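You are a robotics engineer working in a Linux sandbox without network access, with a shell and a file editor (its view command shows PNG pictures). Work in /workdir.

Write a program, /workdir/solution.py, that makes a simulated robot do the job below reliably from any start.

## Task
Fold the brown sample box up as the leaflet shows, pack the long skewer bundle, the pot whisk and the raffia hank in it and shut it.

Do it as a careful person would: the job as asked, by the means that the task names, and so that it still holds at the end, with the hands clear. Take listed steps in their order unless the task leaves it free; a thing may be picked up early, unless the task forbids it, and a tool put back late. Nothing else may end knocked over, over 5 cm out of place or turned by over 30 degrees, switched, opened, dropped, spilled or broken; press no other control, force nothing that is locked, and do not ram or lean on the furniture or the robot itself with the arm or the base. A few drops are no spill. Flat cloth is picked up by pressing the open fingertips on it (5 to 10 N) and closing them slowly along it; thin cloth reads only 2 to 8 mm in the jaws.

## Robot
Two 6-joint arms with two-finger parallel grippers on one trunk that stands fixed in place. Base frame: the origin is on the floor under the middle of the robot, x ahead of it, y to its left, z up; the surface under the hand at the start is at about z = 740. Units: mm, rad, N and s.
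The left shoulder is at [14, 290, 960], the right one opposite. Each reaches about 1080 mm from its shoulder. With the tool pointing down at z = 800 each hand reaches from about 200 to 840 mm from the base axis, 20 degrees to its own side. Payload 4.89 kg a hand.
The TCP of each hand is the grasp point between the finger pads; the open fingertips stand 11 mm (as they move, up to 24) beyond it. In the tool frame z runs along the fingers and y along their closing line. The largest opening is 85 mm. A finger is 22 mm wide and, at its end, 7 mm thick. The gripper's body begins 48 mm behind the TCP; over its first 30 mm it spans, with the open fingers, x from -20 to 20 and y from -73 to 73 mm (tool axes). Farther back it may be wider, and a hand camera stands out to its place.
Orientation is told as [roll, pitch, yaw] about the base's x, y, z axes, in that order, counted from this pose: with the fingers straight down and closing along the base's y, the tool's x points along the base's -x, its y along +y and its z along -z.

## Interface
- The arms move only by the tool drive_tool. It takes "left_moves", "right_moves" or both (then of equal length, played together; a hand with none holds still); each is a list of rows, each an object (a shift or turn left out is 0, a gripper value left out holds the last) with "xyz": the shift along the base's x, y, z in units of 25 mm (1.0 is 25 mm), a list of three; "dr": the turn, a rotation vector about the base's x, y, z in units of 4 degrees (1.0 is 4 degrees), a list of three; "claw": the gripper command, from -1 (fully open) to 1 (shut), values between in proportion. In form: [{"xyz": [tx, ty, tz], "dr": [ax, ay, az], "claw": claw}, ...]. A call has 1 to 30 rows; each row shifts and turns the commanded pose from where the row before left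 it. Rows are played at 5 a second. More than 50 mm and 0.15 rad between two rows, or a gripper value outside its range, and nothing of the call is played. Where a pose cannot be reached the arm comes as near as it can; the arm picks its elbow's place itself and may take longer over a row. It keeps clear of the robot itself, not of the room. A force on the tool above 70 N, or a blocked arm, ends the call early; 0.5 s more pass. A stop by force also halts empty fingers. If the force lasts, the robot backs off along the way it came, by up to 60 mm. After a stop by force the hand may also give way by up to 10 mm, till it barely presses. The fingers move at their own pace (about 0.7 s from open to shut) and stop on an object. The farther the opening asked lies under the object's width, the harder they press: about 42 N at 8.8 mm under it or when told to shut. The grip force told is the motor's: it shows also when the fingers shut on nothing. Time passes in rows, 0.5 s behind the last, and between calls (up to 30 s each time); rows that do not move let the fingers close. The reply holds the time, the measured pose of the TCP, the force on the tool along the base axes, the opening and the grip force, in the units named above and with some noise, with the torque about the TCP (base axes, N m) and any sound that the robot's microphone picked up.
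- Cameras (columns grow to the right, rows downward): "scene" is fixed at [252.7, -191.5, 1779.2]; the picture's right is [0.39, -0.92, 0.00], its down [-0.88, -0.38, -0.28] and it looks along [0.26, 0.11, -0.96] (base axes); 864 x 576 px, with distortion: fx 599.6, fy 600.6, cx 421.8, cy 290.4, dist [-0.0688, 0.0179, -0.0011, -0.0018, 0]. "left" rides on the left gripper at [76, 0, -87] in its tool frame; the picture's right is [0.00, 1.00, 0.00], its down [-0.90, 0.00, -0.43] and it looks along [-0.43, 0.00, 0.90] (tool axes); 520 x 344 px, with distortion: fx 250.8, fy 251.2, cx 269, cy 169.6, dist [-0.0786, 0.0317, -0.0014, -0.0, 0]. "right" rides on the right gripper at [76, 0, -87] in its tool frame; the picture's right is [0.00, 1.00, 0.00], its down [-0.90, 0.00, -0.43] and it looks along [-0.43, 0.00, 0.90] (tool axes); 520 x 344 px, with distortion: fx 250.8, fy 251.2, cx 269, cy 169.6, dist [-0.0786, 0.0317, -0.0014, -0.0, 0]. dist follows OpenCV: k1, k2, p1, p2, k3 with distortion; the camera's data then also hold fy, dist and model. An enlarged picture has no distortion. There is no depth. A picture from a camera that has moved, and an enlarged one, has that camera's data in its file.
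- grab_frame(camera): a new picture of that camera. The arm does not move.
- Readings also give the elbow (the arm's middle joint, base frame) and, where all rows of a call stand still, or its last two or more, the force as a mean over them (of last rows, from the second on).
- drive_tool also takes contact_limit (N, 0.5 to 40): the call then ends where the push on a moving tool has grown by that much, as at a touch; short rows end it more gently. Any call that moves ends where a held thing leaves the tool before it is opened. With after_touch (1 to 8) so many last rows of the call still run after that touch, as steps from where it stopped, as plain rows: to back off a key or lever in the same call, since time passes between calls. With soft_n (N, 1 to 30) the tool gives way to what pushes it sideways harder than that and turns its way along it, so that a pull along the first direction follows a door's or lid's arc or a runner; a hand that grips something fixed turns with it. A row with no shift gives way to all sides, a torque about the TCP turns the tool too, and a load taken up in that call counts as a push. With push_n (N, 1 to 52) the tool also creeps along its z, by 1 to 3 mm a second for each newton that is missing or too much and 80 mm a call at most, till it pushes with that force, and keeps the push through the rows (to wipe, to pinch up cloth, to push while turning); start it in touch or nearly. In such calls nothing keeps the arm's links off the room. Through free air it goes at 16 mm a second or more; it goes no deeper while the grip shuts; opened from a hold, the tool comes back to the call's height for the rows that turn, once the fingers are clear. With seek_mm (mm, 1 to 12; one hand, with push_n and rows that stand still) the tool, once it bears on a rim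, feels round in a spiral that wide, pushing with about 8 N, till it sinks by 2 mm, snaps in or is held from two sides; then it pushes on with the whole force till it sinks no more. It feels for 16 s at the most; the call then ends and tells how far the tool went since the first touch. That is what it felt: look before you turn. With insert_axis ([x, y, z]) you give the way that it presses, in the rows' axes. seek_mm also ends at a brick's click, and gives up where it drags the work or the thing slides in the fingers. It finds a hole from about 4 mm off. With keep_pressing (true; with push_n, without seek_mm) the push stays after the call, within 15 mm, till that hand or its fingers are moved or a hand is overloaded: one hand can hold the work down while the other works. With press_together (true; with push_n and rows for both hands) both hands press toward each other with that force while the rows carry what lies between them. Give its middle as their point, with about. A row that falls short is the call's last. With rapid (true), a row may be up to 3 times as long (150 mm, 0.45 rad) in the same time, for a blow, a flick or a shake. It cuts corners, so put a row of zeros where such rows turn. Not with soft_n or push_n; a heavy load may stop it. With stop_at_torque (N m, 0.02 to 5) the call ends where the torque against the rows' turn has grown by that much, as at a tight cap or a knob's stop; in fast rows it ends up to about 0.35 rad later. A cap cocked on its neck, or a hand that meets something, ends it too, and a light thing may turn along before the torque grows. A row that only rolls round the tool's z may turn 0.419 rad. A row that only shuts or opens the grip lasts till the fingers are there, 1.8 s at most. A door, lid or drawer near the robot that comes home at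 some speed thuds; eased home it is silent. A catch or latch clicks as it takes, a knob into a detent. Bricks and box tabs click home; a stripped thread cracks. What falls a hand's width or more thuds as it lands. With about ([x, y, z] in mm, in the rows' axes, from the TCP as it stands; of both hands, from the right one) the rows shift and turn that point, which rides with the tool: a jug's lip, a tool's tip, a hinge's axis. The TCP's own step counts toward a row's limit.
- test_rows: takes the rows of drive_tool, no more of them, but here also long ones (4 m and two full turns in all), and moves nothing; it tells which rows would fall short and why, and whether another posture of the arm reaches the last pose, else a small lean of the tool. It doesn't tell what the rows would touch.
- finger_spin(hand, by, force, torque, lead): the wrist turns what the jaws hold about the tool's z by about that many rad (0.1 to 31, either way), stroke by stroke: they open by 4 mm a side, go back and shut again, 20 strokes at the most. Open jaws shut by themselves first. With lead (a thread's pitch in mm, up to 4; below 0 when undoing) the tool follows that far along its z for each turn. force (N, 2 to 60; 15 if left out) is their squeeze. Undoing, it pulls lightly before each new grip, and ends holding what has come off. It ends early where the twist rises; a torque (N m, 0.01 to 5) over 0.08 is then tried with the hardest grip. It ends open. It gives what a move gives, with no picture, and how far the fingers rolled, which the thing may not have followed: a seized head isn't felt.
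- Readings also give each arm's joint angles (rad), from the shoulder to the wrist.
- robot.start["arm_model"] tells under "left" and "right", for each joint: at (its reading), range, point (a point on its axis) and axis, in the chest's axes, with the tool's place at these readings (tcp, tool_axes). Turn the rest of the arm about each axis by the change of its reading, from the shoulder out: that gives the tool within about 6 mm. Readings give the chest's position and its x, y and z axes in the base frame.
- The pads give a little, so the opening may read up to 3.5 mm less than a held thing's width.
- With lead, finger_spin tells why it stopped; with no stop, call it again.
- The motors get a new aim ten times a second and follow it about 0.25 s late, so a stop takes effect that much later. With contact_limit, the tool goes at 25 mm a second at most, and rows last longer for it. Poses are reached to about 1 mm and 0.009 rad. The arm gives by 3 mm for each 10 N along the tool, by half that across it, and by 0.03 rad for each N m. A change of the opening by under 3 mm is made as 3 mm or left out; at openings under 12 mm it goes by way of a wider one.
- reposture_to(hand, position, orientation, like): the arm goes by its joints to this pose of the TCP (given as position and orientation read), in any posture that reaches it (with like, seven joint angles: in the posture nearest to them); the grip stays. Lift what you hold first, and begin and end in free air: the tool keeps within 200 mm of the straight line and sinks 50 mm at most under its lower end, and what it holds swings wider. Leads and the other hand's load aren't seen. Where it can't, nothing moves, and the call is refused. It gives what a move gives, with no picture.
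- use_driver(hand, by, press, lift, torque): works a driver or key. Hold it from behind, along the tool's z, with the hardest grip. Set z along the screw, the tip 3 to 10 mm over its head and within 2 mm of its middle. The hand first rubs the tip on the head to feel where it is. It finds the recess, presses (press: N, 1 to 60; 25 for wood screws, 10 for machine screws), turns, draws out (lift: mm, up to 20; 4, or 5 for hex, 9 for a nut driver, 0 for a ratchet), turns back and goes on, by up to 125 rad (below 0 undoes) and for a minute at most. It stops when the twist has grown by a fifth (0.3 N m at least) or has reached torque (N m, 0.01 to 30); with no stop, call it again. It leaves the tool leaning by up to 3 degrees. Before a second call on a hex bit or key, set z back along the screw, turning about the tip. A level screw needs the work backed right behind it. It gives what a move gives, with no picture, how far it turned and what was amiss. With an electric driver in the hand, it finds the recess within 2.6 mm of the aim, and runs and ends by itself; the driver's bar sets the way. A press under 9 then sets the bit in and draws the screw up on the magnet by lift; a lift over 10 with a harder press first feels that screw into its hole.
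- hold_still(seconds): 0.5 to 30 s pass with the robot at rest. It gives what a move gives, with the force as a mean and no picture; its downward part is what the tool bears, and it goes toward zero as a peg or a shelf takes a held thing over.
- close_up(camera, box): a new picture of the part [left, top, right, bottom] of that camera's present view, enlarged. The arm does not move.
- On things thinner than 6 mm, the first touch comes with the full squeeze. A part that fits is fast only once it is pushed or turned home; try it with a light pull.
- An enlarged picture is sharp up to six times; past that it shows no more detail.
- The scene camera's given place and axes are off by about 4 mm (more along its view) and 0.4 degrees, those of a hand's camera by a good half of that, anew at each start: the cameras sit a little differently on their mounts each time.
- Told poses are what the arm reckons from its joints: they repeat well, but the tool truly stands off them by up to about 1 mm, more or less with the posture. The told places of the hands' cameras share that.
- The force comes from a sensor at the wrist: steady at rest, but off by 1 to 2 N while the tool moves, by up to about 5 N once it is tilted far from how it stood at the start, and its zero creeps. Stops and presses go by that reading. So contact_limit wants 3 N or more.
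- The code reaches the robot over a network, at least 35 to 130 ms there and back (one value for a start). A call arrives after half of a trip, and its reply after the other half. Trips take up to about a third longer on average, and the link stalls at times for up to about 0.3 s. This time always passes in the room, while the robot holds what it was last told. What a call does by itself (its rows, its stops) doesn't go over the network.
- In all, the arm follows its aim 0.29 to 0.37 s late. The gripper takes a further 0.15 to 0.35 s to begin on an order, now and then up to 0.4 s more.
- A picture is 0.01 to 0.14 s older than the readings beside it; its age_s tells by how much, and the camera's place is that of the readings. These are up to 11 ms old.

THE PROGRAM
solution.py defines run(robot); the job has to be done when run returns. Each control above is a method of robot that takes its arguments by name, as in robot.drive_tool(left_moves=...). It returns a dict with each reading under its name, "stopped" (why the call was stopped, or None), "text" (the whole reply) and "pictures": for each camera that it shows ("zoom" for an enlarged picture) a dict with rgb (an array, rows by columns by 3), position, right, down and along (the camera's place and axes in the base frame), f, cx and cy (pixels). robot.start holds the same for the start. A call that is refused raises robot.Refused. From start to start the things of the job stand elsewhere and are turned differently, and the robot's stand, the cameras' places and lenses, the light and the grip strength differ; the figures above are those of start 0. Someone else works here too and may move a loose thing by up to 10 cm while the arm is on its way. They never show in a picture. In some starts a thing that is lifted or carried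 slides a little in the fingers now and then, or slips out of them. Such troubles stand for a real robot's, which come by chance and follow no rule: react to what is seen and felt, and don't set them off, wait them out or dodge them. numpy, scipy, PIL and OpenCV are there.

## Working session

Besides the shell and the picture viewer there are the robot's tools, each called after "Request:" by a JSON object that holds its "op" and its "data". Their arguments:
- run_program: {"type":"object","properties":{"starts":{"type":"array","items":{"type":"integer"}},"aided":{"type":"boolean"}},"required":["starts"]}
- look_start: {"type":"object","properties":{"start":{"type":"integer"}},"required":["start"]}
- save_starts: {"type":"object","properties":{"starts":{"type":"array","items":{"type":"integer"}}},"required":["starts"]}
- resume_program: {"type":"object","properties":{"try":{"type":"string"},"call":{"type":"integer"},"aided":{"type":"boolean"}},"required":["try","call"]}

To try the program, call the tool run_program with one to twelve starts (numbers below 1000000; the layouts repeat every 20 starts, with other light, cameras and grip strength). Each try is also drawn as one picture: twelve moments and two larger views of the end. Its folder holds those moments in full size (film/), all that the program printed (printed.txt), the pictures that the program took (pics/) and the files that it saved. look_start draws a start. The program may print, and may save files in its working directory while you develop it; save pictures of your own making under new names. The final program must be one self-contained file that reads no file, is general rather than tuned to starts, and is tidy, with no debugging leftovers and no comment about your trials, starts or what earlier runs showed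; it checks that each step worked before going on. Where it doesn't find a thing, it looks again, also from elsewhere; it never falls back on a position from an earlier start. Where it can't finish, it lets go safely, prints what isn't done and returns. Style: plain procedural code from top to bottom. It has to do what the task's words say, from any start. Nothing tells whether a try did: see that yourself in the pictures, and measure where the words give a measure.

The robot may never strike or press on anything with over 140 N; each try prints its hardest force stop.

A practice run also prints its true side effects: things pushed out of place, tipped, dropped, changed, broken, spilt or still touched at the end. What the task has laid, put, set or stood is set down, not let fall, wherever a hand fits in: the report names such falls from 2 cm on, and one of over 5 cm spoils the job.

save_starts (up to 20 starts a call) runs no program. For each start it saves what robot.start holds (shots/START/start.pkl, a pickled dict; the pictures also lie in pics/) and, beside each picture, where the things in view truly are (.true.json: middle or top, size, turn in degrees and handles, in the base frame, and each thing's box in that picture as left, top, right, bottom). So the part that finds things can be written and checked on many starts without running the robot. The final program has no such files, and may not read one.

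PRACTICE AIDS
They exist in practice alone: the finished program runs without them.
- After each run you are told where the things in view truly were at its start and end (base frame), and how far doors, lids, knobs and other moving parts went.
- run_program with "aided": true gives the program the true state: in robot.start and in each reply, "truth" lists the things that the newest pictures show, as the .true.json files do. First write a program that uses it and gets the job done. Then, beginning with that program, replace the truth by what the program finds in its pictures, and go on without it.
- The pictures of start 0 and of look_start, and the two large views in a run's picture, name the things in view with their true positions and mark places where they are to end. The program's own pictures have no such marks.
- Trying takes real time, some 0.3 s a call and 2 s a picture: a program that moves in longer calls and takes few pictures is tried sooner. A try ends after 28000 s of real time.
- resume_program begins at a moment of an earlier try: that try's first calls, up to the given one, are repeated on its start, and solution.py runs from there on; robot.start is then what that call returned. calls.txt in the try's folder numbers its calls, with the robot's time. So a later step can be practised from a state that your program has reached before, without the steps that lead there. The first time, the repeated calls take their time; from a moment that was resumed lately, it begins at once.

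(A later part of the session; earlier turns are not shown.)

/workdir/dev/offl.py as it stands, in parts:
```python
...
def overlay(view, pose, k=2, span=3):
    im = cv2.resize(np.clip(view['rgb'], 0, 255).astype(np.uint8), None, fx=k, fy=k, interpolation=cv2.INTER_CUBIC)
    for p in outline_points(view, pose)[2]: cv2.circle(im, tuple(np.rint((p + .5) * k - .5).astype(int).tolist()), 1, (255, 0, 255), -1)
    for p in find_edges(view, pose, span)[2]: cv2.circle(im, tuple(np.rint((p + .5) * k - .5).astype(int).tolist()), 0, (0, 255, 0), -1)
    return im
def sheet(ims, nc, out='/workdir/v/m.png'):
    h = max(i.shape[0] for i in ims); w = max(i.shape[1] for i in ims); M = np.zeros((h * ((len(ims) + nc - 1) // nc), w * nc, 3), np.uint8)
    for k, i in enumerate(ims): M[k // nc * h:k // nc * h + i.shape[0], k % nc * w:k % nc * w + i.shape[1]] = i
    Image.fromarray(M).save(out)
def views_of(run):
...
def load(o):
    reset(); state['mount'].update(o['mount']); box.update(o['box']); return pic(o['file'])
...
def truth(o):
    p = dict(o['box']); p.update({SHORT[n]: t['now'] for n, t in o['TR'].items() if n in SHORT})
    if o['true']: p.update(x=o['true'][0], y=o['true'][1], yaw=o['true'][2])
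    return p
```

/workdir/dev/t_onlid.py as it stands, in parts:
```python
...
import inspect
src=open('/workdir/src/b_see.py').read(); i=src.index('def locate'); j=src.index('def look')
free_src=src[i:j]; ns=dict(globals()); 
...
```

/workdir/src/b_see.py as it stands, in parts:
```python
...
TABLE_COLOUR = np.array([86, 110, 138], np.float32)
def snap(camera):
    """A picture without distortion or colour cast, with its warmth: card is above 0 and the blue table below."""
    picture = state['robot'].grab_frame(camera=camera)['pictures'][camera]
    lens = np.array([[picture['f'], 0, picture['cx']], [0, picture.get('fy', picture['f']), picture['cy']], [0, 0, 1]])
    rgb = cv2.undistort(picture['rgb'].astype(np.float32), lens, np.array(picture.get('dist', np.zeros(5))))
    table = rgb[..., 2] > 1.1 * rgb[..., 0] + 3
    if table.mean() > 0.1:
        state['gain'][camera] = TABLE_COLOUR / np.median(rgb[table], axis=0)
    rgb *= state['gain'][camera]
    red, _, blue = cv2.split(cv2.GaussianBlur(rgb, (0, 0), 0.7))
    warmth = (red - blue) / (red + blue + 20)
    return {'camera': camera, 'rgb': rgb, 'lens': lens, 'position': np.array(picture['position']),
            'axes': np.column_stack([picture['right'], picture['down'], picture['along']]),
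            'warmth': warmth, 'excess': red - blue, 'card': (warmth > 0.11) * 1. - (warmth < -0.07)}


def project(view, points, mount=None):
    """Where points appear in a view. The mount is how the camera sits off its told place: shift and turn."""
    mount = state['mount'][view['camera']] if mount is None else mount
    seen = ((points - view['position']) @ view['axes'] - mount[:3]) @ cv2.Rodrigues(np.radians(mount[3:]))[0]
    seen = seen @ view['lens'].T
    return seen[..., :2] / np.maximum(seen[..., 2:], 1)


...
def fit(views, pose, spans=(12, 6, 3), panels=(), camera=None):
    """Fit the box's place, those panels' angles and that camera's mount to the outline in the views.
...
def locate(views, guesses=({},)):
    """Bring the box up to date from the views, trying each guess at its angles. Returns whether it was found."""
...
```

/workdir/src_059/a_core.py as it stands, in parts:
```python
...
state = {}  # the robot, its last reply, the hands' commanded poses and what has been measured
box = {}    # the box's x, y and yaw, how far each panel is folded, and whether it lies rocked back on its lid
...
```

```bash
cd /workdir; cat src/e_pack.py; cat dev/offl.py; cat dev/dry.py; cat dev/d_shove.py; cat dev/hook.py; cat build.py
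```

```text
# ---------------------------------------------------------------- packing

# For each of the goods: its width where it is gripped, its lane in the box (v), and its coloured stretches
# (from, to, width) along its length. The first colour tells it from everything else.
GOODS = {
    'skewer bundle': (23, -35.5, {'red': [(-55, -43, 22), (-6, 6, 22), (43, 55, 22)], 'straw': [(-80, 80, 23)]}),
    'pot whisk': (22, 4, {'blue': [(-73, -35, 18)], 'straw': [(-35, 20, 19), (20, 73, 28)],
                          'streaky': [(-35, 20, 19), (20, 73, 28)]}),
    'raffia hank': (28, 39.5, {'yellow': [(-70, -17, 28), (17, 70, 28)]}),
}
CARRY = 54  # the fingertips' height at which the goods just clear the walls


def colours(view):
    """How much each pixel of a view looks like each of the goods' colours, from 0 to 1."""
    def ramp(values, low, high):
        return np.clip((values - low) / (high - low), 0, 1)

    red, green, blue = cv2.split(cv2.GaussianBlur(view['rgb'], (0, 0), 0.7))
    total = red + green + blue + 20
    rosy, golden = (red - green) / total, (green - blue) / total
    grain = cv2.GaussianBlur(np.abs(total / cv2.medianBlur(total, 5) - 1), (0, 0), 2)
    straw = ramp(golden, 0.02, 0.05) * ramp(np.abs(rosy - golden + 0.01), 0.07, 0.03)
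    return {'red': ramp(rosy - golden, 0.14, 0.2), 'yellow': ramp(golden - rosy, 0.06, 0.12),
            'blue': ramp(-golden, 0.088, 0.11), 'straw': straw, 'streaky': straw * ramp(grain, 0.01, 0.03)}


def stencil(stretches, angle, cell, against):
    """Weights that count a colour for the stretches, turned by the angle, and against the strip around them."""
    grid = np.arange(-(90 // cell), 90 // cell + 1) * cell
    x, y = np.meshgrid(grid, grid, indexing='ij')
    length, across = x * cos(angle) + y * sin(angle), y * cos(angle) - x * sin(angle)
    beyond = np.min([np.maximum(np.abs(length - (start + end) / 2) - (end - start) / 2, np.abs(across) - width / 2)
                     for start, end, width in stretches], axis=0)
    inside = np.clip(0.5 - beyond / cell, 0, 1)
    around = np.clip(0.5 - (np.abs(beyond - 6) - 4) / cell, 0, 1)
    return (inside / inside.sum() - against * around / around.sum()).astype(np.float32)


def spot_good(view, name, place, reach, height=19.):
    """The place and heading of one of the goods, if the view shows it within reach of the place."""
    images, pattern = colours(view), GOODS[name][2]
    angles = np.arange(0, 360, 5)
    for cell in (3, 1):
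        offsets = np.arange(-((reach + 90) // cell), (reach + 90) // cell + 1) * cell
        maps = {colour: from_above(view, images[colour], place[0] + offsets, place[1] + offsets, height)
                for colour in pattern}
        found = []
        for angle in angles:
            key, *others = [cv2.matchTemplate(maps[colour], stencil(pattern[colour], angle, cell, against),
                                              cv2.TM_CCORR).clip(0) for colour, against in zip(pattern, (3, 1, 1))]
            _, score, _, (column, row) = cv2.minMaxLoc(key * (1 + sum(others)))
            found.append((score, key[row, column], angle, row + 90 // cell, column + 90 // cell))
        _, certainty, angle, row, column = max(found)
        place = np.array([place[0] + offsets[row], place[1] + offsets[column], TABLE])
        angles, reach = angle + np.arange(-6, 7), 8
    return (place, angle) if certainty > 0.4 else None


def in_box_axes(point):
    return rot(UP, -box['yaw']) @ (point - at(0, 0, 0))


def in_lane(name, spot):
    u, v, _ = in_box_axes(spot[0])
    return abs(u) < 22 and -18 < v - GOODS[name][1] < 10 and abs(wrap(2 * (spot[1] - box['yaw']))) < 20


def seek_good(name):
    """Look for one of the goods from one place after another."""
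    for x, y, height in ((310, -270, 480), (330, -30, 480), (450, -450, 420), (480, -150, 400), (350, -250, 330)):
        travel({'right': camera_at(np.array([x, y, TABLE + height]), 180)})
        spot = spot_good(snap('right'), name, (x + 200, y), 330)
        if spot:
            return spot
    raise Trouble(f'the {name} cannot be found')


def holding(name):
    return abs(reading('right', 'opening') - GOODS[name][0]) < 11 and reading('right', 'finger_force') > 10


def pick(name, spot):
    """Line up over one of the goods, look again and lift it. Returns whether it is in the fingers."""
    def above(z, opening):
        return tip(spot[0] + UP * z, upright(195 + wrap(2 * (spot[1] - 195)) / 2), opening)

    for _ in range(3):
        before = above(170, 85.)
        travel({'right': before})
        spot = spot_good(snap('right'), name, spot[0], 120)
        if not spot:
            return False
        if np.linalg.norm(above(170, 85.)[0] - before[0]) < 15:
            break
    width = GOODS[name][0]
    opening = width + (8 if np.all(np.abs(in_box_axes(spot[0])[:2]) < (110, 66)) else 24)
    travel({'right': above(70, opening)})
    move('right', above(7, opening), step=5, contact_limit=8)
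    grip = *above(max(7, height_of('right')), width)[:2], 0.
    move('right', *[grip] * 7)
    if not holding(name):
        move('right', *[shifted('right', 0, opening)] * 3)
    move('right', shifted('right', UP * (CARRY - 7)), step=10)
    return holding(name)


def set_down(name, place, axes, highest=20):
    """Lower what is held until it rests and let it go, unless it rests on something high. Returns whether it did."""
    move('right', tip(place + UP * 2, axes), step=4, contact_limit=8)
    if holding(name) and height_of('right') > highest:
        move('right', tip(place + UP * CARRY, axes), step=10)
        return False
    move('right', *[shifted('right', UP, GOODS[name][0] + 5)] * 5)
    move('right', shifted('right', UP * 60), step=12)
    return True


def put_in(name):
    """Carry what is held to its lane, allowing for how it sits in the fingers. If there is no room, take it back."""
    def lane(u=0.):
        return at(u, GOODS[name][1], 0)

    home, home_axes = fingertips('right') * (1, 1, 0) + UP * TABLE, state['right'][1]
    for _ in range(2):
        watch('left')
        move('right', tip(lane() + UP * CARRY, orient((-1, 0))), step=20, turn=6)
    if not holding(name):
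        return
    spot = spot_good(snap('right'), name, lane(), 21, CARRY + 15)
    for u in (-in_box_axes(spot[0])[0] if spot else 0, 0, -20, 20):
        move('right', tip(lane(u) + UP * CARRY, orient((-1, 0))), step=10)
        if set_down(name, lane(u), orient((-1, 0))):
            return
    move('right', shifted('right', UP * 35), tip(home + UP * (CARRY + 35), home_axes), step=20, turn=6)
    set_down(name, home, home_axes, 60)


def pack():
    """Lay the goods side by side in the box, in their order, until one look shows each in its lane."""
    state['berth'] = None
    for _ in range(12):
        hover('right', lambda: tip(at(0, 0, 190), orient((-1, 0)), 85.))
        view = snap('right')
        spots = {name: spot_good(view, name, at(0, 0, 0), 130) for name in GOODS}
        left_out = [name for name, spot in spots.items() if not (spot and in_lane(name, spot))]
        if not left_out:
            return
        name = left_out[0]
        if pick(name, spots[name] or seek_good(name)):
            put_in(name)
    raise Trouble('the goods do not all lie in the box')


# ---------------------------------------------------------------- shutting

def behind_lid(wall, lid, radius, push=0.):
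    """The pose that lays the left hand's shut fingertips against the lid's outer face."""
    axes = orient((0, 1), (0, np.interp(wall + lid, (60, 120), (45, 26))))
    outward = along(0, sin(wall + lid), -cos(wall + lid))
    return tip(at(0, *lid_point(wall, lid, radius)) + outward * (1.5 - push), axes,
               x=-10.5 * np.clip(8 * outward @ axes[:, 0], -1, 1))


def push_back_wall_up():
    """Come behind the lid and push it on until the back wall stands upright."""
    wall = min(box['back wall'], 70)
    lid = max(box['back wall'] + box['lid'] - wall, 0)
    walls = np.linspace(wall + 5, 90, 6)
    clear = max(wall - 10, 7)
    travel({'left': behind_lid(clear, lid, 165)}, 215)
    move('left', behind_lid(clear, lid, 113),
         *[behind_lid(a, lid, np.interp(a, (45, 90), (113, 62)), 1) for a in walls], step=10)


def shoehorn(lean, z):
    """The right hand on the front wall's top, leaning out: it holds the box, and the flap slides in along it."""
    return tip(at(0, -59, z), orient((0, -1), (0, -lean)), x=-10.5)


def swing_lid(guesses):
    """Swing the lid down till the flap meets the shoehorn, rock that upright to turn the flap in, and swing on."""
    def swing(angles, limit):
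        return move('left', *[behind_lid(90, a, 62, 1) for a in angles], step=5, contact_limit=limit)

    hover('right', lambda: shoehorn(18, 60), guesses)
    move('right', shoehorn(18, 45), step=3)
    keep_pressing('right', 20)
    if abs(height_of('right') - 41) > 6:
        raise Trouble('the guiding hand has missed the front wall')
    push_back_wall_up()
    swing([a for a in (15, 30, 45, 53) if a > box['lid']] + [60], 14)
    move('right', shoehorn(5, 43), turn=1.5, push_n=20, insert_axis=[0, 0, -1], keep_pressing=True)
    if swing((66, 72, 78, 86), 30):
        raise Trouble('the lid catches on its way down')
    move('right', shifted('right', UP * 12), shifted('right', along(0, -25, 22)), step=4)
    state['right'] = measured('right')
    travel({'right': aside('right')})


def shut_lid():
    guesses = [{'back wall': wall, 'lid': lid} for wall, lids in ((88, (92, 84, 76, 66, 55)), (65, (0, 25, 45, 65)),
                                                                   (50, (0, 25, 40, 52)), (36, (0,))) for lid in lids]
    for _ in range(4):
        if box['back wall'] + box['lid'] < 160:
            swing_lid(guesses)
        else:
            hover('left', lambda: behind_lid(90, 60, 62), guesses)
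        move('left', *[behind_lid(90, 92, 62, 4)] * 15, step=5)
        went_home = height_of('left') < 44
        move('left', shifted('left', UP * 30), step=5)
        look('left', 0, guesses, 300)
        if went_home and box['back wall'] > 80 and box['back wall'] + box['lid'] > 173:
            return
    raise Trouble('the lid does not stay shut')
import sys, json, pickle, glob, time
from PIL import Image
for f in sorted(glob.glob('/workdir/src/[a-z]_*.py')): exec(compile(open(f).read(), f, 'exec'))
np.set_printoptions(suppress=True, precision=2, linewidth=200)
class Fake:
    def __init__(s, pics): s.p = pics
    def grab_frame(s, camera): return {'pictures': s.p}
def reset():
    state.setdefault('gain', {'left': 1., 'right': 1., 'scene': 1.}); state.update(clicks=0, rise={'left':0.,'right':0.}, mount={c: np.zeros(6) for c in ('left', 'right', 'scene')}); box.clear(); box.update({n: 0. for n in PANELS}, x=0., y=0., yaw=0.); box['on lid'] = 0
def shot(i):
    s = pickle.load(open(f'/workdir/shots/{i}/start.pkl', 'rb')); state['robot'] = Fake(s['pictures']); reset()
    T = {}
    for c in ('scene', 'left', 'right'):
        for t in json.load(open(f'/workdir/shots/{i}/pics/000_{c}.true.json'))['things']: T[t['name'].replace('brown sample box ', '')] = t
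    return {c: snap(c) for c in ('scene', 'left', 'right')}, T
def pic(path):
    c = json.load(open(path.replace('.png', '.json'))); c['rgb'] = np.array(Image.open(path).convert('RGB'))
    cam = path[:-4].split('_')[-1]; state['robot'] = Fake({cam: c}); return snap(cam)
def overlay(view, pose, k=2, span=3):
    im = cv2.resize(np.clip(view['rgb'], 0, 255).astype(np.uint8), None, fx=k, fy=k, interpolation=cv2.INTER_CUBIC)
    for p in outline_points(view, pose)[2]: cv2.circle(im, tuple(np.rint((p + .5) * k - .5).astype(int).tolist()), 1, (255, 0, 255), -1)
    for p in find_edges(view, pose, span)[2]: cv2.circle(im, tuple(np.rint((p + .5) * k - .5).astype(int).tolist()), 0, (0, 255, 0), -1)
    return im
def sheet(ims, nc, out='/workdir/v/m.png'):
    h = max(i.shape[0] for i in ims); w = max(i.shape[1] for i in ims); M = np.zeros((h * ((len(ims) + nc - 1) // nc), w * nc, 3), np.uint8)
    for k, i in enumerate(ims): M[k // nc * h:k // nc * h + i.shape[0], k % nc * w:k % nc * w + i.shape[1]] = i
    Image.fromarray(M).save(out)
def views_of(run):
    d = glob.glob(f'/workdir/runs/{run}*')[0]; out = []
    fs = [f for f in sorted(glob.glob(d + '/pics/*.png'), key=lambda f: int(f.split('/')[-1].split('_')[0])) if not f.split('/')[-1].startswith('000')]
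    with open(d + '/views.pkl', 'rb') as f:
        while True:
            try: out.append(pickle.load(f))
            except EOFError: break
    for o, f in zip(out, fs[len(fs) - len(out):]): o['file'] = f
    return out
def load(o):
    reset(); state['mount'].update(o['mount']); box.update(o['box']); return pic(o['file'])
SHORT = {'left side': 'near side', 'right side': 'far side', 'left front ear': 'near front ear', 'right front ear': 'far front ear', 'left back ear': 'near back ear', 'right back ear': 'far back ear', 'front wall': 'front wall', 'wall top': 'wall top', 'inner wall': 'inner wall', 'back wall': 'back wall', 'lid': 'lid', 'left lid wing': 'near wing', 'right lid wing': 'far wing', 'lid flap': 'flap'}
def truth(o):
    p = dict(o['box']); p.update({SHORT[n]: t['now'] for n, t in o['TR'].items() if n in SHORT})
    if o['true']: p.update(x=o['true'][0], y=o['true'][1], yaw=o['true'][2])
    return p
"""kinematic dry run: prints hand clearances"""
import os; os.chdir('/tmp')
exec(open('/workdir/dev/offl.py').read()); exec(open('/workdir/dev/hook.py').read())
def log(*a): print(' ', where(), *a)
reset(); box.update(x=float(sys.argv[1]) if sys.argv[1:] else 500., y=float(sys.argv[2]) if sys.argv[1:] else 150.); DEV['split'] = False
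FAR = {}; state['berth'] = at(0, 0, 0)
def stretch(h, p, A):
    s = SIDE[h]; w = p - A[:, 2] * 241.8 - (60, 420 * s, 960); r = np.hypot(*w[:2]); a = math.atan2(w[1], w[0]) + s * math.asin(min(1, 133.3 / r))
    e = np.array([math.cos(a), math.sin(a), 0]); n = np.cross(UP, e); a5 = unit(np.cross(A[:, 2], n)); w = w - 100 * a5
    return math.hypot(w @ e, w[2])
class R:
    p = {'left': high_pose('left')[:2], 'right': high_pose('right')[:2]}; t = 0
    def drive_tool(s, **kw):
        r = {'stopped': None, 'text': 'heard: click, click', 't': 0}; s.t += .6
        for h in SIDE:
            p, A = s.p[h]
            for row in kw.get(h + '_moves', []):
                p = p + 25 * np.array(row.get('xyz', (0, 0, 0))); A = cv2.Rodrigues(np.radians(4. * np.array(row.get('dr', (0, 0, 0)))))[0] @ A
                d = stretch(h, p, A)
                if box['on lid'] and 'claw' in row:
                    _, P, N = _ns['_model']((1 - row['claw']) * 42.5); P = P @ A.T + p; fr = panel_frames(box)
                    for name, slab in SLABS:
                        if name.split()[-1] in ('wing', 'lid', 'flap') or name == 'back wall': continue
                        Q = (P - fr[name][1]) @ fr[name][0]; g = np.linalg.norm(np.maximum(np.maximum(slab.min(0) - Q, Q - slab.max(0)), 0), axis=1)
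                        if g.min() < 25 and 'stand_up' not in where(): k = f'{h[0]} {where()} {name}/{N[g.argmin()]}'; FAR[k] = min(FAR.get(k, 99), round(g.min()))
                if d > 790: k = h[0] + ' ' + where(); FAR[k] = max(FAR.get(k, 0), round(d))
            s.p[h] = p, A
            r.update({h + '_position': p, h + '_orientation': Rotation.from_matrix(A @ TOOL_DOWN).as_euler('xyz'), h + '_contact_force': [0, 0, 40], h + '_opening': 20, h + '_finger_force': 30})
        s.t += .2 * max(len(kw.get(h + '_moves', [])) for h in SIDE)
        return r
state['robot'] = rb = R(); state['reply'] = rb.drive_tool()
for h in SIDE: state[h] = high_pose(h)
def snap(h): return None
seq = {}
def locate(views, guesses=({},)):
    ks = list(guesses[0])
    if ks:
        k = ks[0]; n = seq[k] = seq.get(k, -1) + 1
        if k == 'front wall': box.update(zip(ks, [(0, 0, 0), (1, 21, 0), (52, 55, 0), (90, 90, 90), (90, 90, 90)][n]))
        elif k == 'back wall':
            n = seq[ks[1]] = seq.get(ks[1], -1) + 1; T = float(os.environ.get('BW', 40))
            if ks[1] == 'on lid': box['on lid'] = [0, 1, 1, 1, 1, 0][n]
            else: box[k], box['lid'] = [(0, 0), (T, 0), (48, 45), (88, 80), (88, 92)][n]
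        elif k.endswith(' ear'): box[k] = 90
        else: box[k] = ([0, 24, 24, 75] if k == 'flap' else [0, 95])[n]
    return True
def where():
    f = sys._getframe(2); out = []
    while f:
        if f.f_code.co_name not in ('drive', 'move', 'pace', '<module>', 'drive_tool', 'travel'): out.append(f"{f.f_code.co_name}:{f.f_lineno}")
        f = f.f_back
    return '<'.join(o.split(':')[0] for o in out[:3])
done = set()
def spot_good(view, name, place, reach, height=19.):
    if name in done or reach == 21: done.add(name); return at(0, GOODS[name][1], 0), 0
    return None if reach == 130 else (np.array([400, -150, 740.]), 75)
for what, step, *a in STEPS[1:]:
    step(*a)
    if FAR: print(what, FAR); FAR.clear()
print('time', round(rb.t), '(reach limit 817)')
exec(open('/workdir/dev/d_all.py').read())
_att2 = attempt
def attempt(what, *a):
    r = _att2(what, *a); k = [s[0] for s in STEPS].index(what)
    h = DEV.setdefault('hash', int(abs(state['robot'].start['left_position'][0]) * 10) + int(abs(state['robot'].start['right_position'][1]) * 10))
    if r and h % 3 and k == 7 + h // 3 % 4:
        shift = np.array([(-70, 60, 0), (-85, 0, 0), (0, 85, 0), (40, -60, 0)][h // 16 % 4], float); old = dict(box)
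        log('SHOVE after step', k, shift); travel({h: aside(h) for h in SIDE}); drag_box(shift); box.update(old); travel({h: aside(h) for h in SIDE})
    return r
# development only: truth log, clearance check, checkpoints
import pickle, sys, time, os
np.set_printoptions(suppress=True, precision=1, linewidth=200)
_ns = {'np': np, 'math': math, 'rot': rot, 'reach': finger_reach, 'HANDS': ('left', 'right')}
exec(open('/workdir/dev/clear.py').read(), _ns)
TR = {}; DEV = {'n': 0, 'log': open('log.txt', 'w'), 'tags': [], 'pics': 0}
SHORT = {'left side': 'near side', 'right side': 'far side', 'left front ear': 'near front ear', 'right front ear': 'far front ear', 'left back ear': 'near back ear', 'right back ear': 'far back ear', 'front wall': 'front wall', 'wall top': 'wall top', 'inner wall': 'inner wall', 'back wall': 'back wall', 'lid': 'lid', 'left lid wing': 'near wing', 'right lid wing': 'far wing', 'lid flap': 'flap'}
def ab(n): return 'FWG' if n == 'far wing' else ''.join(w[0] for w in n.split()).upper() if ' ' in n else n[:3].upper()
def log(*a): print(*a, file=DEV['log'], flush=True)
def true_pose():
    b = TR.get('brown sample box')
    if not b: return None
    a = math.radians(b['yaw']); A = [(0, 0)]; P = [b['centre'][:2]]
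    for n, q in {'front wall': (0, -69), 'back wall': (0, 69), 'left side': (-111.5, 0), 'right side': (111.5, 0)}.items():
        if n in TR and TR[n]['t'] == b['t']: A.append(q); P.append(TR[n]['pivot'][:2])
    A = np.array(A, float); P = np.array(P, float)
    if len(A) > 2:
        a0 = A - A.mean(0); p0 = P - P.mean(0); a += math.radians(wrap(math.degrees(math.atan2((a0[:, 0] * p0[:, 1] - a0[:, 1] * p0[:, 0]).sum(), (a0 * p0).sum()) - a))) / 2
    o = P.mean(0) - rot(UP, math.degrees(a))[:2, :2] @ A.mean(0)
    return o[0], o[1], math.degrees(a), b['tilt'], b['t']
def true_text():
    t = true_pose()
    if not t: return ''
    return f"|d {t[0]-box['x']:.1f},{t[1]-box['y']:.1f},{wrap(t[2]-box['yaw']):.1f}{' tilt%d' % t[3] if t[3] else ''}{'' if t[4] == DEV['n'] else '?'} " + ' '.join(
        f"{ab(k)}={TR[n]['now']:.0f}" for n, k in SHORT.items() if n in TR and TR[n]['t'] == DEV['n'] and abs(TR[n]['now']) > 1.5 and abs(TR[n]['now'] - DEV.get('shown', {}).get(n, 0)) > 1.5 and DEV.setdefault('shown', {}).__setitem__(n, TR[n]['now']) is None)
def where():
    f = sys._getframe(2); out = []
    while f and len(out) < 1:
        if f.f_code.co_name not in ('drive', 'move', 'call', 'play', '_drive', '<lambda>', '<listcomp>', '<dictcomp>', 'wrapped', 'travel', 'snap'): out.append(f"{f.f_code.co_name}:{f.f_lineno}")
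        f = f.f_back
    return '<'.join(out)
class Spy:
    def __init__(s, robot): s.r = robot; s.start = robot.start; s.Refused = robot.Refused; s.keep(robot.start)
    def keep(s, r):
        for t in r.get('truth') or []: TR[t['name'].replace('brown sample box ', '')] = dict(t, t=DEV['n'])
    def __getattr__(s, name):
        def call(**kw):
            r = getattr(s.r, name)(**kw); DEV['n'] += 1; s.keep(r)
            if name in ('drive_tool', 'hold_still'):
                state['reply'] = r; txt = f"[{DEV['n']}] {where()} "; B = rot(UP, box['yaw']); f = lambda v, n=1: ','.join(f'{x:.{n}f}' for x in v)
                for h in SIDE:
                    if h + '_moves' in kw or name == 'hold_still':
                        w = float(reading(h, 'opening')); p, R, _ = measured(h)
                        txt += f"{h[0].upper()}({f(B.T @ (p + R[:, 2] * finger_reach(min(w, 85)) - at(0, 0, 0)))}) F({f(B.T @ reading(h, 'contact_force'), 0)}) w{w:.1f}{'/%.0fN' % reading(h, 'finger_force') if reading(h, 'finger_force') > 4 else ''} "
                txt += true_text()
                for l in r['text'].split('\n'):
                    if not l.startswith(('t:', 'left_', 'right_', 'chest', 'left joints', 'right joints', 'stops so far')): txt += ' // ' + l[:90]
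                log(txt)
            elif name == 'test_rows': log(f"[{DEV['n']}] test", r['text'][:300])
            return r
        return call
_pace = pace
def pace(paths, step, turn):
    rows = _pace(paths, step, turn); g = (1e9, ''); fl = (1e9, '')
    for row in rows[::2] + rows[-1:]:
        st = {h: row[h][1] if h in row else measured(h) for h in SIDE}
        g = min(g, _ns['gap'](st['left'], st['right']))
        for h in row: fl = min(fl, _ns['floor_gap'](st[h]))
    if g[0] < 12: log(f'  hands gap {g[0]:.0f} {g[1]}')
    if fl[0] < 0: log(f'  floor gap {fl[0]:.0f} {fl[1]}')
    return rows
_snap = snap
def snap(camera):
    v = _snap(camera); DEV['pics'] += 1
    with open('views.pkl', 'ab') as f: pickle.dump({'n': DEV['n'], 'camera': camera, 'where': where(), 'box': dict(box), 'true': true_pose(), 'TR': {k: t for k, t in TR.items() if t['t'] == DEV['n']}, 'mount': dict(state['mount'])}, f)
    return v
_fit = fit
def fit(views, pose, *a, **k):
    p, share = _fit(views, pose, *a, **k); DEV['share'] = share
    if k.get('camera'):
        t = true_pose(); log('  calib', k['camera'], np.round(state['mount'][k['camera']] * [1, 1, 1, 10, 10, 10], 1), f'share {share:.2f}', t and f"err {p['x']-t[0]:.1f},{p['y']-t[1]:.1f},{wrap(p['yaw']-t[2]):.1f}")
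    return p, share
_locate = locate
def locate(views, guesses=({},)):
    ok = _locate(views, guesses); inv = {v: k for k, v in SHORT.items()}; t = true_pose()
    log(f"  [{DEV['n']}] LOCATE {ok} {DEV['share']:.2f} at {box['x']:.1f},{box['y']:.1f},{box['yaw']:.1f}", t and f"err {box['x']-t[0]:.1f},{box['y']-t[1]:.1f},{wrap(box['yaw']-t[2]):.1f}", ' '.join(f"{ab(n)}={box[n]:.0f}({TR[inv[n]]['now']:.0f})" if inv.get(n) in TR else f"{ab(n)}={box[n]:.0f}" for n in guesses[0]))
    return ok
_move = move
def move(hand, *poses, **options):
    if DEV.get('split') and sys._getframe(1).f_code.co_name == 'swing' and 2 < len(poses) < 10:
        for p in poses:
            hit = _move(hand, p, **options)
            if hit or np.linalg.norm(reading(hand, 'contact_force')) > options['contact_limit'] + 4: return True
        return False
    return _move(hand, *poses, **options)
DEV['split'] = True
def checkpoint(tag):
    pickle.dump(({k: v for k, v in state.items() if k not in ('robot', 'reply')}, dict(box), DEV['n']), open(f'cp_{tag}.pkl', 'wb')); log(f"== checkpoint {tag} call {DEV['n']} t={state['reply']['t']}")
def restore(run_name, tag):
    st, b, n = pickle.load(open(f'/workdir/runs/{run_name}/cp_{tag}.pkl', 'rb')); state.update(st); box.update(b); DEV['n'] = n
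_spot = spot_good
def spot_good(view, name, place, reach, height=19.):
    s = _spot(view, name, place, reach, height); t = TR.get('long skewer bundle' if 'skewer' in name else name); t = t if t and t['t'] == DEV['n'] else None
    if s or (t and np.abs(np.subtract(t['centre'][:2], place[:2])).max() < reach):
        log(f"  [{DEV['n']}] SPOT {name}", s and f"uv {in_box_axes(s[0])[:2].round(0)} a {wrap(s[1]-box['yaw']):.0f}", t and (f"err {s[0][0]-t['centre'][0]:.0f},{s[0][1]-t['centre'][1]:.0f},{wrap(2*(s[1]-t['yaw']))/2:.0f} z{t['centre'][2]-TABLE:.0f} tilt{t['tilt']}" if s else f"MISSED {t['centre']}"))
    return s
def resume_steps(robot, run_name, tag, first, before=None):
    begin(Spy(robot)); restore(run_name, tag); log('resumed')
    if before: before()
    for step in STEPS[first:]:
        if not attempt(*step): return
    print('The box is folded, packed and shut.')
_cc = choose_cage
def choose_cage(room):
    r = _cc(room); c = r[0]; log(f"  CAGE yaw {box['yaw']:.0f} line {heading(at(*c['left'][0], 0) - at(*c['right'][0], 0)) - 90:.0f} turn {r[2]:.0f} room {room_at(room, at(*PIVOT, 0)):.0f}"); return r
"""build.py            -> final solution.py
   build.py driver.py  -> program + dev hook + driver"""
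import sys, glob
s = ''.join(open(f).read() for f in sorted(glob.glob('/workdir/src/[a-z]_*.py')))
if len(sys.argv) > 1: s += '\n\n' + open('/workdir/dev/hook.py').read() + '\n\n' + open(sys.argv[1]).read()
compile(s, 'solution.py', 'exec'); open('/workdir/solution.py', 'w').write(s); print(len(s.splitlines()), 'lines')
```

```bash
cd /workdir; cp -r src src_063; cat dev/t_clip.py; cat > /tmp/t1.py <<'E'
exec(open('/workdir/dev/offl.py').read())
V = views_of('063_start175')
o = [o for o in V if o['n'] == 177][0]
print(o['file'], o['where'])
v = load(o)
raw = np.array(Image.open(o['file']).convert('RGB'))
w = np.clip(v['warmth'] * 400 + 128, 0, 255).astype(np.uint8)
sheet([cv2.resize(raw, None, fx=1.5, fy=1.5), cv2.resize(np.dstack([w] * 3), None, fx=1.5, fy=1.5)], 2)
print(state['gain'])
E
python3 /tmp/t1.py
```

```text
exec(open('/workdir/dev/offl.py').read())
from multiprocessing import Pool
def one(d):
    out=[]
    for f in sorted(glob.glob(d+'/pics/*.png')):
        if 'scene' in f: continue
        a=np.array(Image.open(f).convert('RGB')).astype(int); m=(a[...,0]>=250)&(a[...,2]<225)
        out.append((m.mean(),f,np.median(a[m],axis=0) if m.any() else 0))
    out.sort(key=lambda o:-o[0]); return d,sum(o[0]>0.02 for o in out),len(out),out[0]
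with Pool(8) as p:
    for d,n,N,o in p.map(one,sorted(glob.glob('/workdir/runs/05[1459]_*')+glob.glob('/workdir/runs/063_*')+glob.glob('/workdir/runs/049_*'))):
        if n: print(d[14:],n,N,round(o[0],2),o[1].split('/')[-1],o[2])
/workdir/runs/063_start175/pics/215_left.png look:433
{'left': array([0.46, 0.48, 0.54], dtype=float32), 'right': 1.0, 'scene': 1.0}
```

View /workdir/v/m.png

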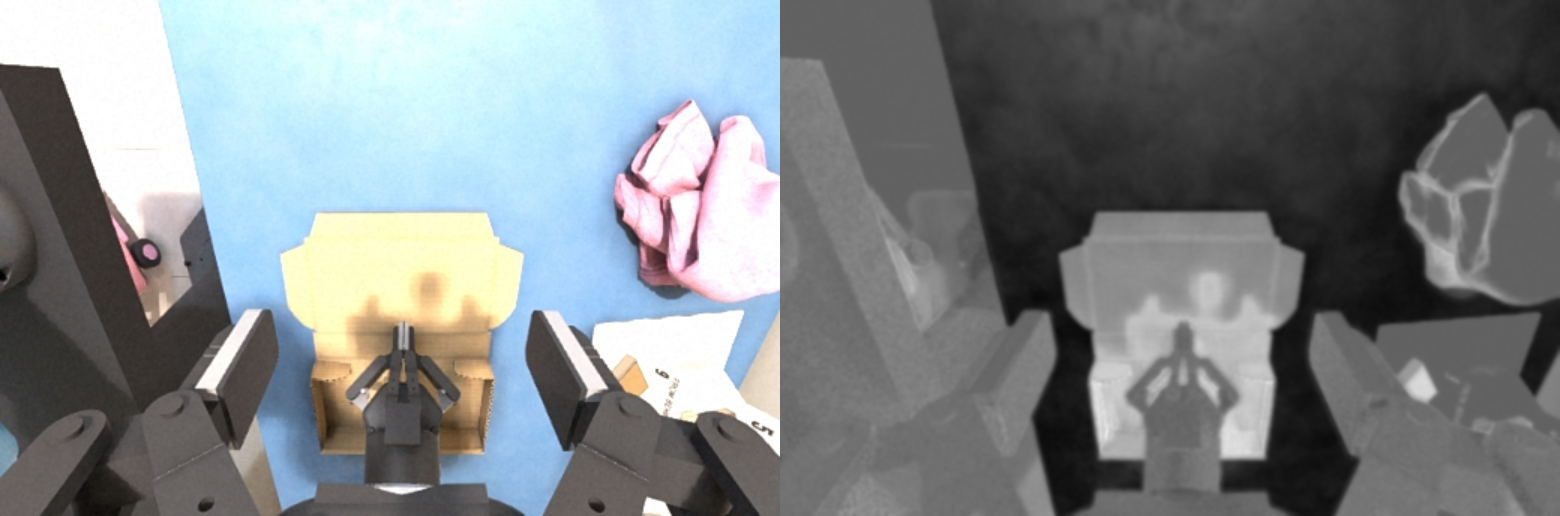

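```bash
cd /workdir; python3 - <<'E'
p='src/b_see.py'; s=open(p).read()
old=s[s.index("    table = rgb[..., 2] > 1.1"):s.index("    warmth = (red - blue)")]
new='''    table = rgb[..., 2] > 1.1 * rgb[..., 0] + 3
    glaring = (rgb[..., 0] > 245) & (rgb[..., 1] > rgb[..., 2] + 28)  # card so bright that its red is cut off
    if table.mean() > 0.1:
        state['gain'][camera] = TABLE_COLOUR / np.median(rgb[table], axis=0)
    rgb *= state['gain'][camera]
    red = np.maximum(rgb[..., 0], 1.55 * rgb[..., 2] * glaring)
    red, blue = (cv2.GaussianBlur(channel, (0, 0), 0.7) for channel in (red, rgb[..., 2]))
'''
s=s.replace(old,new); open(p,'w').write(s)
E
cat > dev/t_glare.py <<'E'
exec(open('/workdir/dev/offl.py').read())
from multiprocessing import Pool
new_snap = snap
src = open('/workdir/src_063/b_see.py').read(); exec(src[src.index('def snap'):src.index('def project')].replace('def snap', 'def old_snap'))
def one(run):
    global snap
    out = []
    for o in views_of(run):
        if not o['true'] or o['true'][4] != o['n'] or o['where'].startswith(('survey', 'pack', 'pick', 'put_in', 'seek')): continue
        a = np.array(Image.open(o['file']).convert('RGB')).astype(int); m = ((a[..., 0] > 245) & (a[..., 1] > a[..., 2] + 28)).mean()
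        if m < 0.004: continue
        r = []
        for snap in (old_snap, new_snap):
            v = load(o); t = truth(o)
            if o['box']['on lid']: t.update(x=o['box']['x'], y=o['box']['y'], yaw=o['box']['yaw'])
            p, share = fit([v], t, (12, 6, 3)); r.append((round(share, 2), round(p['x'] - t['x'], 1), round(p['y'] - t['y'], 1)))
        out.append((run, o['n'], o['camera'], round(m, 3), r))
    return out
runs = [d.split('/')[-1] for d in sorted(glob.glob('/workdir/runs/05[149]_*') + glob.glob('/workdir/runs/063_*')) if glob.glob(d + '/views.pkl')]
with Pool(8) as p:
    for out in p.map(one, runs):
        for l in out: print(*l)
E
time python3 dev/t_glare.py 2>&1 | tail -70
cat >> /tmp/t1.py <<'E'
print(locate([v], [{'flap': a} for a in range(0, 45, 5)]), box['flap'], box['x'], box['y'], o['true'])
E
python3 /tmp/t1.py
```

```text
multiprocessing.pool.RemoteTraceback: 
"""
Traceback (most recent call last):
  File "/workdir/dev/t_glare.py", line 15, in one
    if o['box']['on lid']: t.update(x=o['box']['x'], y=o['box']['y'], yaw=o['box']['yaw'])
       ~~~~~~~~^^^^^^^^^^
KeyError: 'on lid'
"""

The above exception was the direct cause of the following exception:

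Traceback (most recent call last):
  File "/workdir/dev/t_glare.py", line 21, in <module>
    for out in p.map(one, runs):
               ~~~~~^^^^^^^^^^^
KeyError: 'on lid'
/workdir/runs/063_start175/pics/215_left.png look:433
{'left': array([0.46, 0.48, 0.54], dtype=float32), 'right': 1.0, 'scene': 1.0}
True -1.9601423546593626 489.79268617785675 137.30985976906715 (np.float64(489.4218973209091), np.float64(139.0001768133259), -0.25941850261641264, 0, 177)
real	0m40.761s
user	1m2.456s
sys	0m2.381s
```

View /workdir/v/m.png

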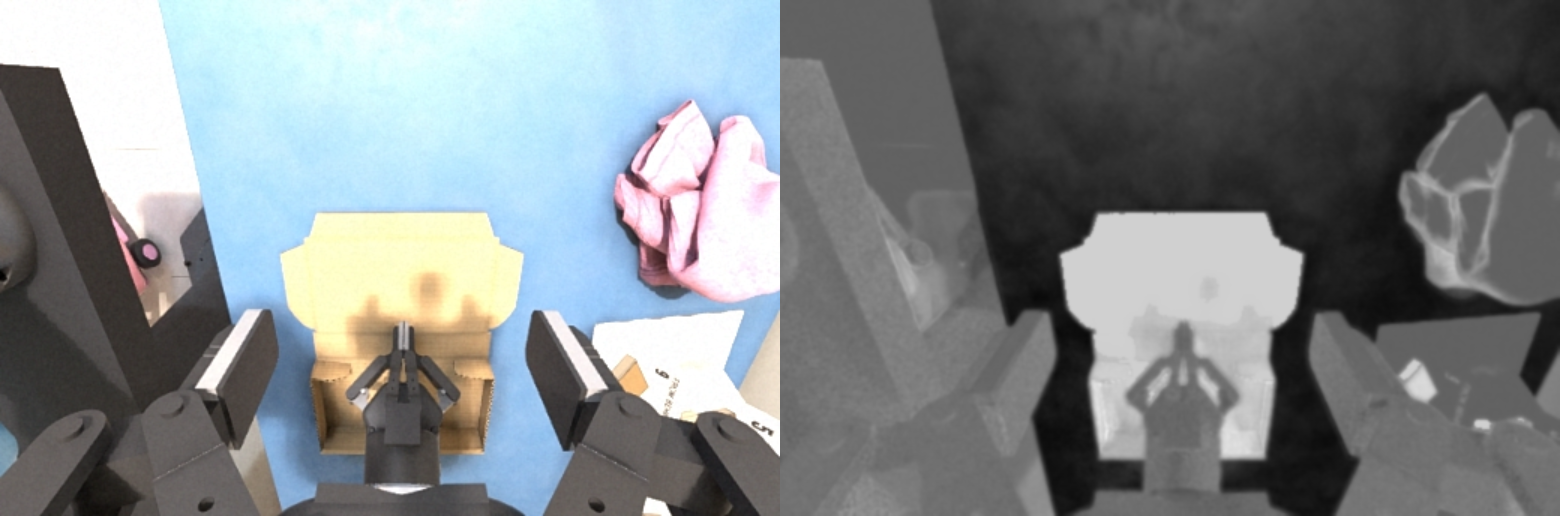

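```bash
cd /workdir; sed -i "s/if o\['box'\]\['on lid'\]:/t.setdefault('on lid', 0)\n            if t['on lid']:/" dev/t_glare.py; time python3 dev/t_glare.py > /tmp/g.txt 2>&1; wc -l /tmp/g.txt; python3 - <<'E'
import re
rows=[]
for l in open('/tmp/g.txt'):
    l=l.replace('np.float64','')
    a=l.split(' ',4); r=eval(a[4]); rows.append((a[0],a[1],a[2],float(a[3]),r))
import numpy as np
o=np.array([r[4][0] for r in rows]); n=np.array([r[4][1] for r in rows])
print('old share',o[:,0].mean(),o[:,0].min(),'rms',np.sqrt((o[:,1:]**2).mean(0)),'new',n[:,0].mean(),n[:,0].min(),np.sqrt((n[:,1:]**2).mean(0)))
for r in rows:
    if abs(r[4][0][0]-r[4][1][0])>0.02 or max(abs(np.subtract(r[4][0][1:],r[4][1][1:])))>0.5: print(r)
E
```

```text
108 /tmp/g.txt
old share 0.9651851851851853 0.09 rms [0.98713953 2.60650895] new 0.9554629629629626 0.09 [0.98149546 2.59359967]
('063_start175', '28', 'left', 0.194, [(0.12, -0.4, -1.1), (0.98, 0.2, -1.9)])
('063_start175', '47', 'left', 0.083, [(0.62, 1.0, -1.4), (1.0, 0.8, -1.0)])
('063_start175', '66', 'left', 0.062, [(0.99, 1.1, -1.2), (0.99, 1.1, -1.8)])
('063_start175', '114', 'right', 0.052, [(0.94, 0.5, 8.0), (0.93, 0.5, 8.6)])
('063_start175', '151', 'left', 0.065, [(1.0, 0.7, -2.8), (1.0, 0.7, -2.1)])
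('063_start175', '177', 'left', 0.061, [(0.9, 0.5, -3.1), (0.99, 0.6, -1.6)])
('063_start175', '180', 'left', 0.061, [(1.0, 0.8, -1.6), (0.83, 0.8, -1.5)])
('063_start175', '184', 'left', 0.141, [(1.0, 1.5, -1.8), (0.82, 1.5, -1.7)])
('063_start175', '191', 'left', 0.133, [(0.97, 1.8, -1.1), (0.82, 1.8, -1.2)])
('063_start175', '198', 'left', 0.144, [(1.0, 1.2, -1.7), (0.82, 1.2, -1.4)])
('063_start175', '205', 'left', 0.139, [(0.89, 1.3, 4.0), (0.82, 1.2, -1.0)])
('063_start175', '215', 'left', 0.063, [(1.0, 0.9, -2.4), (0.82, 0.9, -1.8)])
('063_start175', '219', 'left', 0.138, [(1.0, 2.1, -0.8), (0.82, 2.0, -1.0)])
('063_start175', '226', 'left', 0.138, [(1.0, 1.7, -0.8), (0.82, 1.8, -1.0)])
('063_start175', '233', 'left', 0.138, [(1.0, 1.0, -1.1), (0.82, 1.0, -1.3)])
('063_start175', '240', 'left', 0.138, [(1.0, 1.2, -1.1), (0.82, 1.3, -1.3)])
('063_start175', '249', 'left', 0.058, [(0.94, 0.9, -2.4), (0.82, 0.9, -2.4)])
('063_start175', '253', 'left', 0.137, [(1.0, 1.6, -1.0), (0.82, 1.7, -1.3)])
('063_start175', '260', 'left', 0.132, [(0.9, 1.6, -1.0), (0.82, 1.6, -1.2)])
('063_start175', '267', 'left', 0.137, [(1.0, 1.6, -0.9), (0.82, 1.6, -1.1)])
('063_start175', '274', 'left', 0.141, [(1.0, 1.6, -0.8), (0.82, 1.6, -1.0)])
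real	0m47.529s
user	1m22.528s
sys	0m1.545s
```

```bash
cd /workdir; cat > /tmp/t1.py <<'E'
exec(open('/workdir/dev/offl.py').read())
V = views_of('063_start175')
ims=[]
for n in (184, 28):
    o = [o for o in V if o['n'] == n][0]
    v = load(o); t = truth(o); print({k: round(x) for k, x in t.items()}, list(o['TR']))
    p, share = fit([v], t, (12, 6, 3)); print(share)
    w = np.clip(v['warmth'] * 400 + 128, 0, 255).astype(np.uint8)
    ims += [overlay(v, p, 1.5), cv2.resize(np.dstack([w] * 3), None, fx=1.5, fy=1.5)]
sheet(ims, 2)
E
python3 /tmp/t1.py
```

```text
{'front wall': 89, 'wall top': 94, 'inner wall': 85, 'back wall': 0, 'lid': 0, 'flap': 40, 'far side': 90, 'far front ear': 90, 'far back ear': 91, 'far wing': 0, 'near side': 90, 'near front ear': 90, 'near back ear': 98, 'near wing': 0, 'on lid': 0, 'x': 488, 'y': 139, 'yaw': 0} ['brown sample box', 'long skewer bundle', 'inside', 'pot whisk', 'raffia hank', 'front wall', 'wall top', 'right front ear', 'inner wall', 'right side', 'back wall', 'right back ear', 'left front ear', 'left side', 'left back ear', 'lid']
0.8171428571428572
{'front wall': 0, 'wall top': 0, 'inner wall': 0, 'back wall': 0, 'lid': 0, 'flap': 0, 'far side': 0, 'far front ear': 0, 'far back ear': 0, 'far wing': 0, 'near side': 0, 'near front ear': 0, 'near back ear': 0, 'near wing': 0, 'on lid': 0, 'x': 538, 'y': 171, 'yaw': 62} ['brown sample box', 'long skewer bundle', 'inside', 'pot whisk', 'raffia hank', 'front wall', 'wall top', 'inner wall', 'right side', 'back wall', 'right back ear', 'leaflet', 'left front ear', 'left side', 'lid', 'right lid wing']
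0.9785714285714285
```

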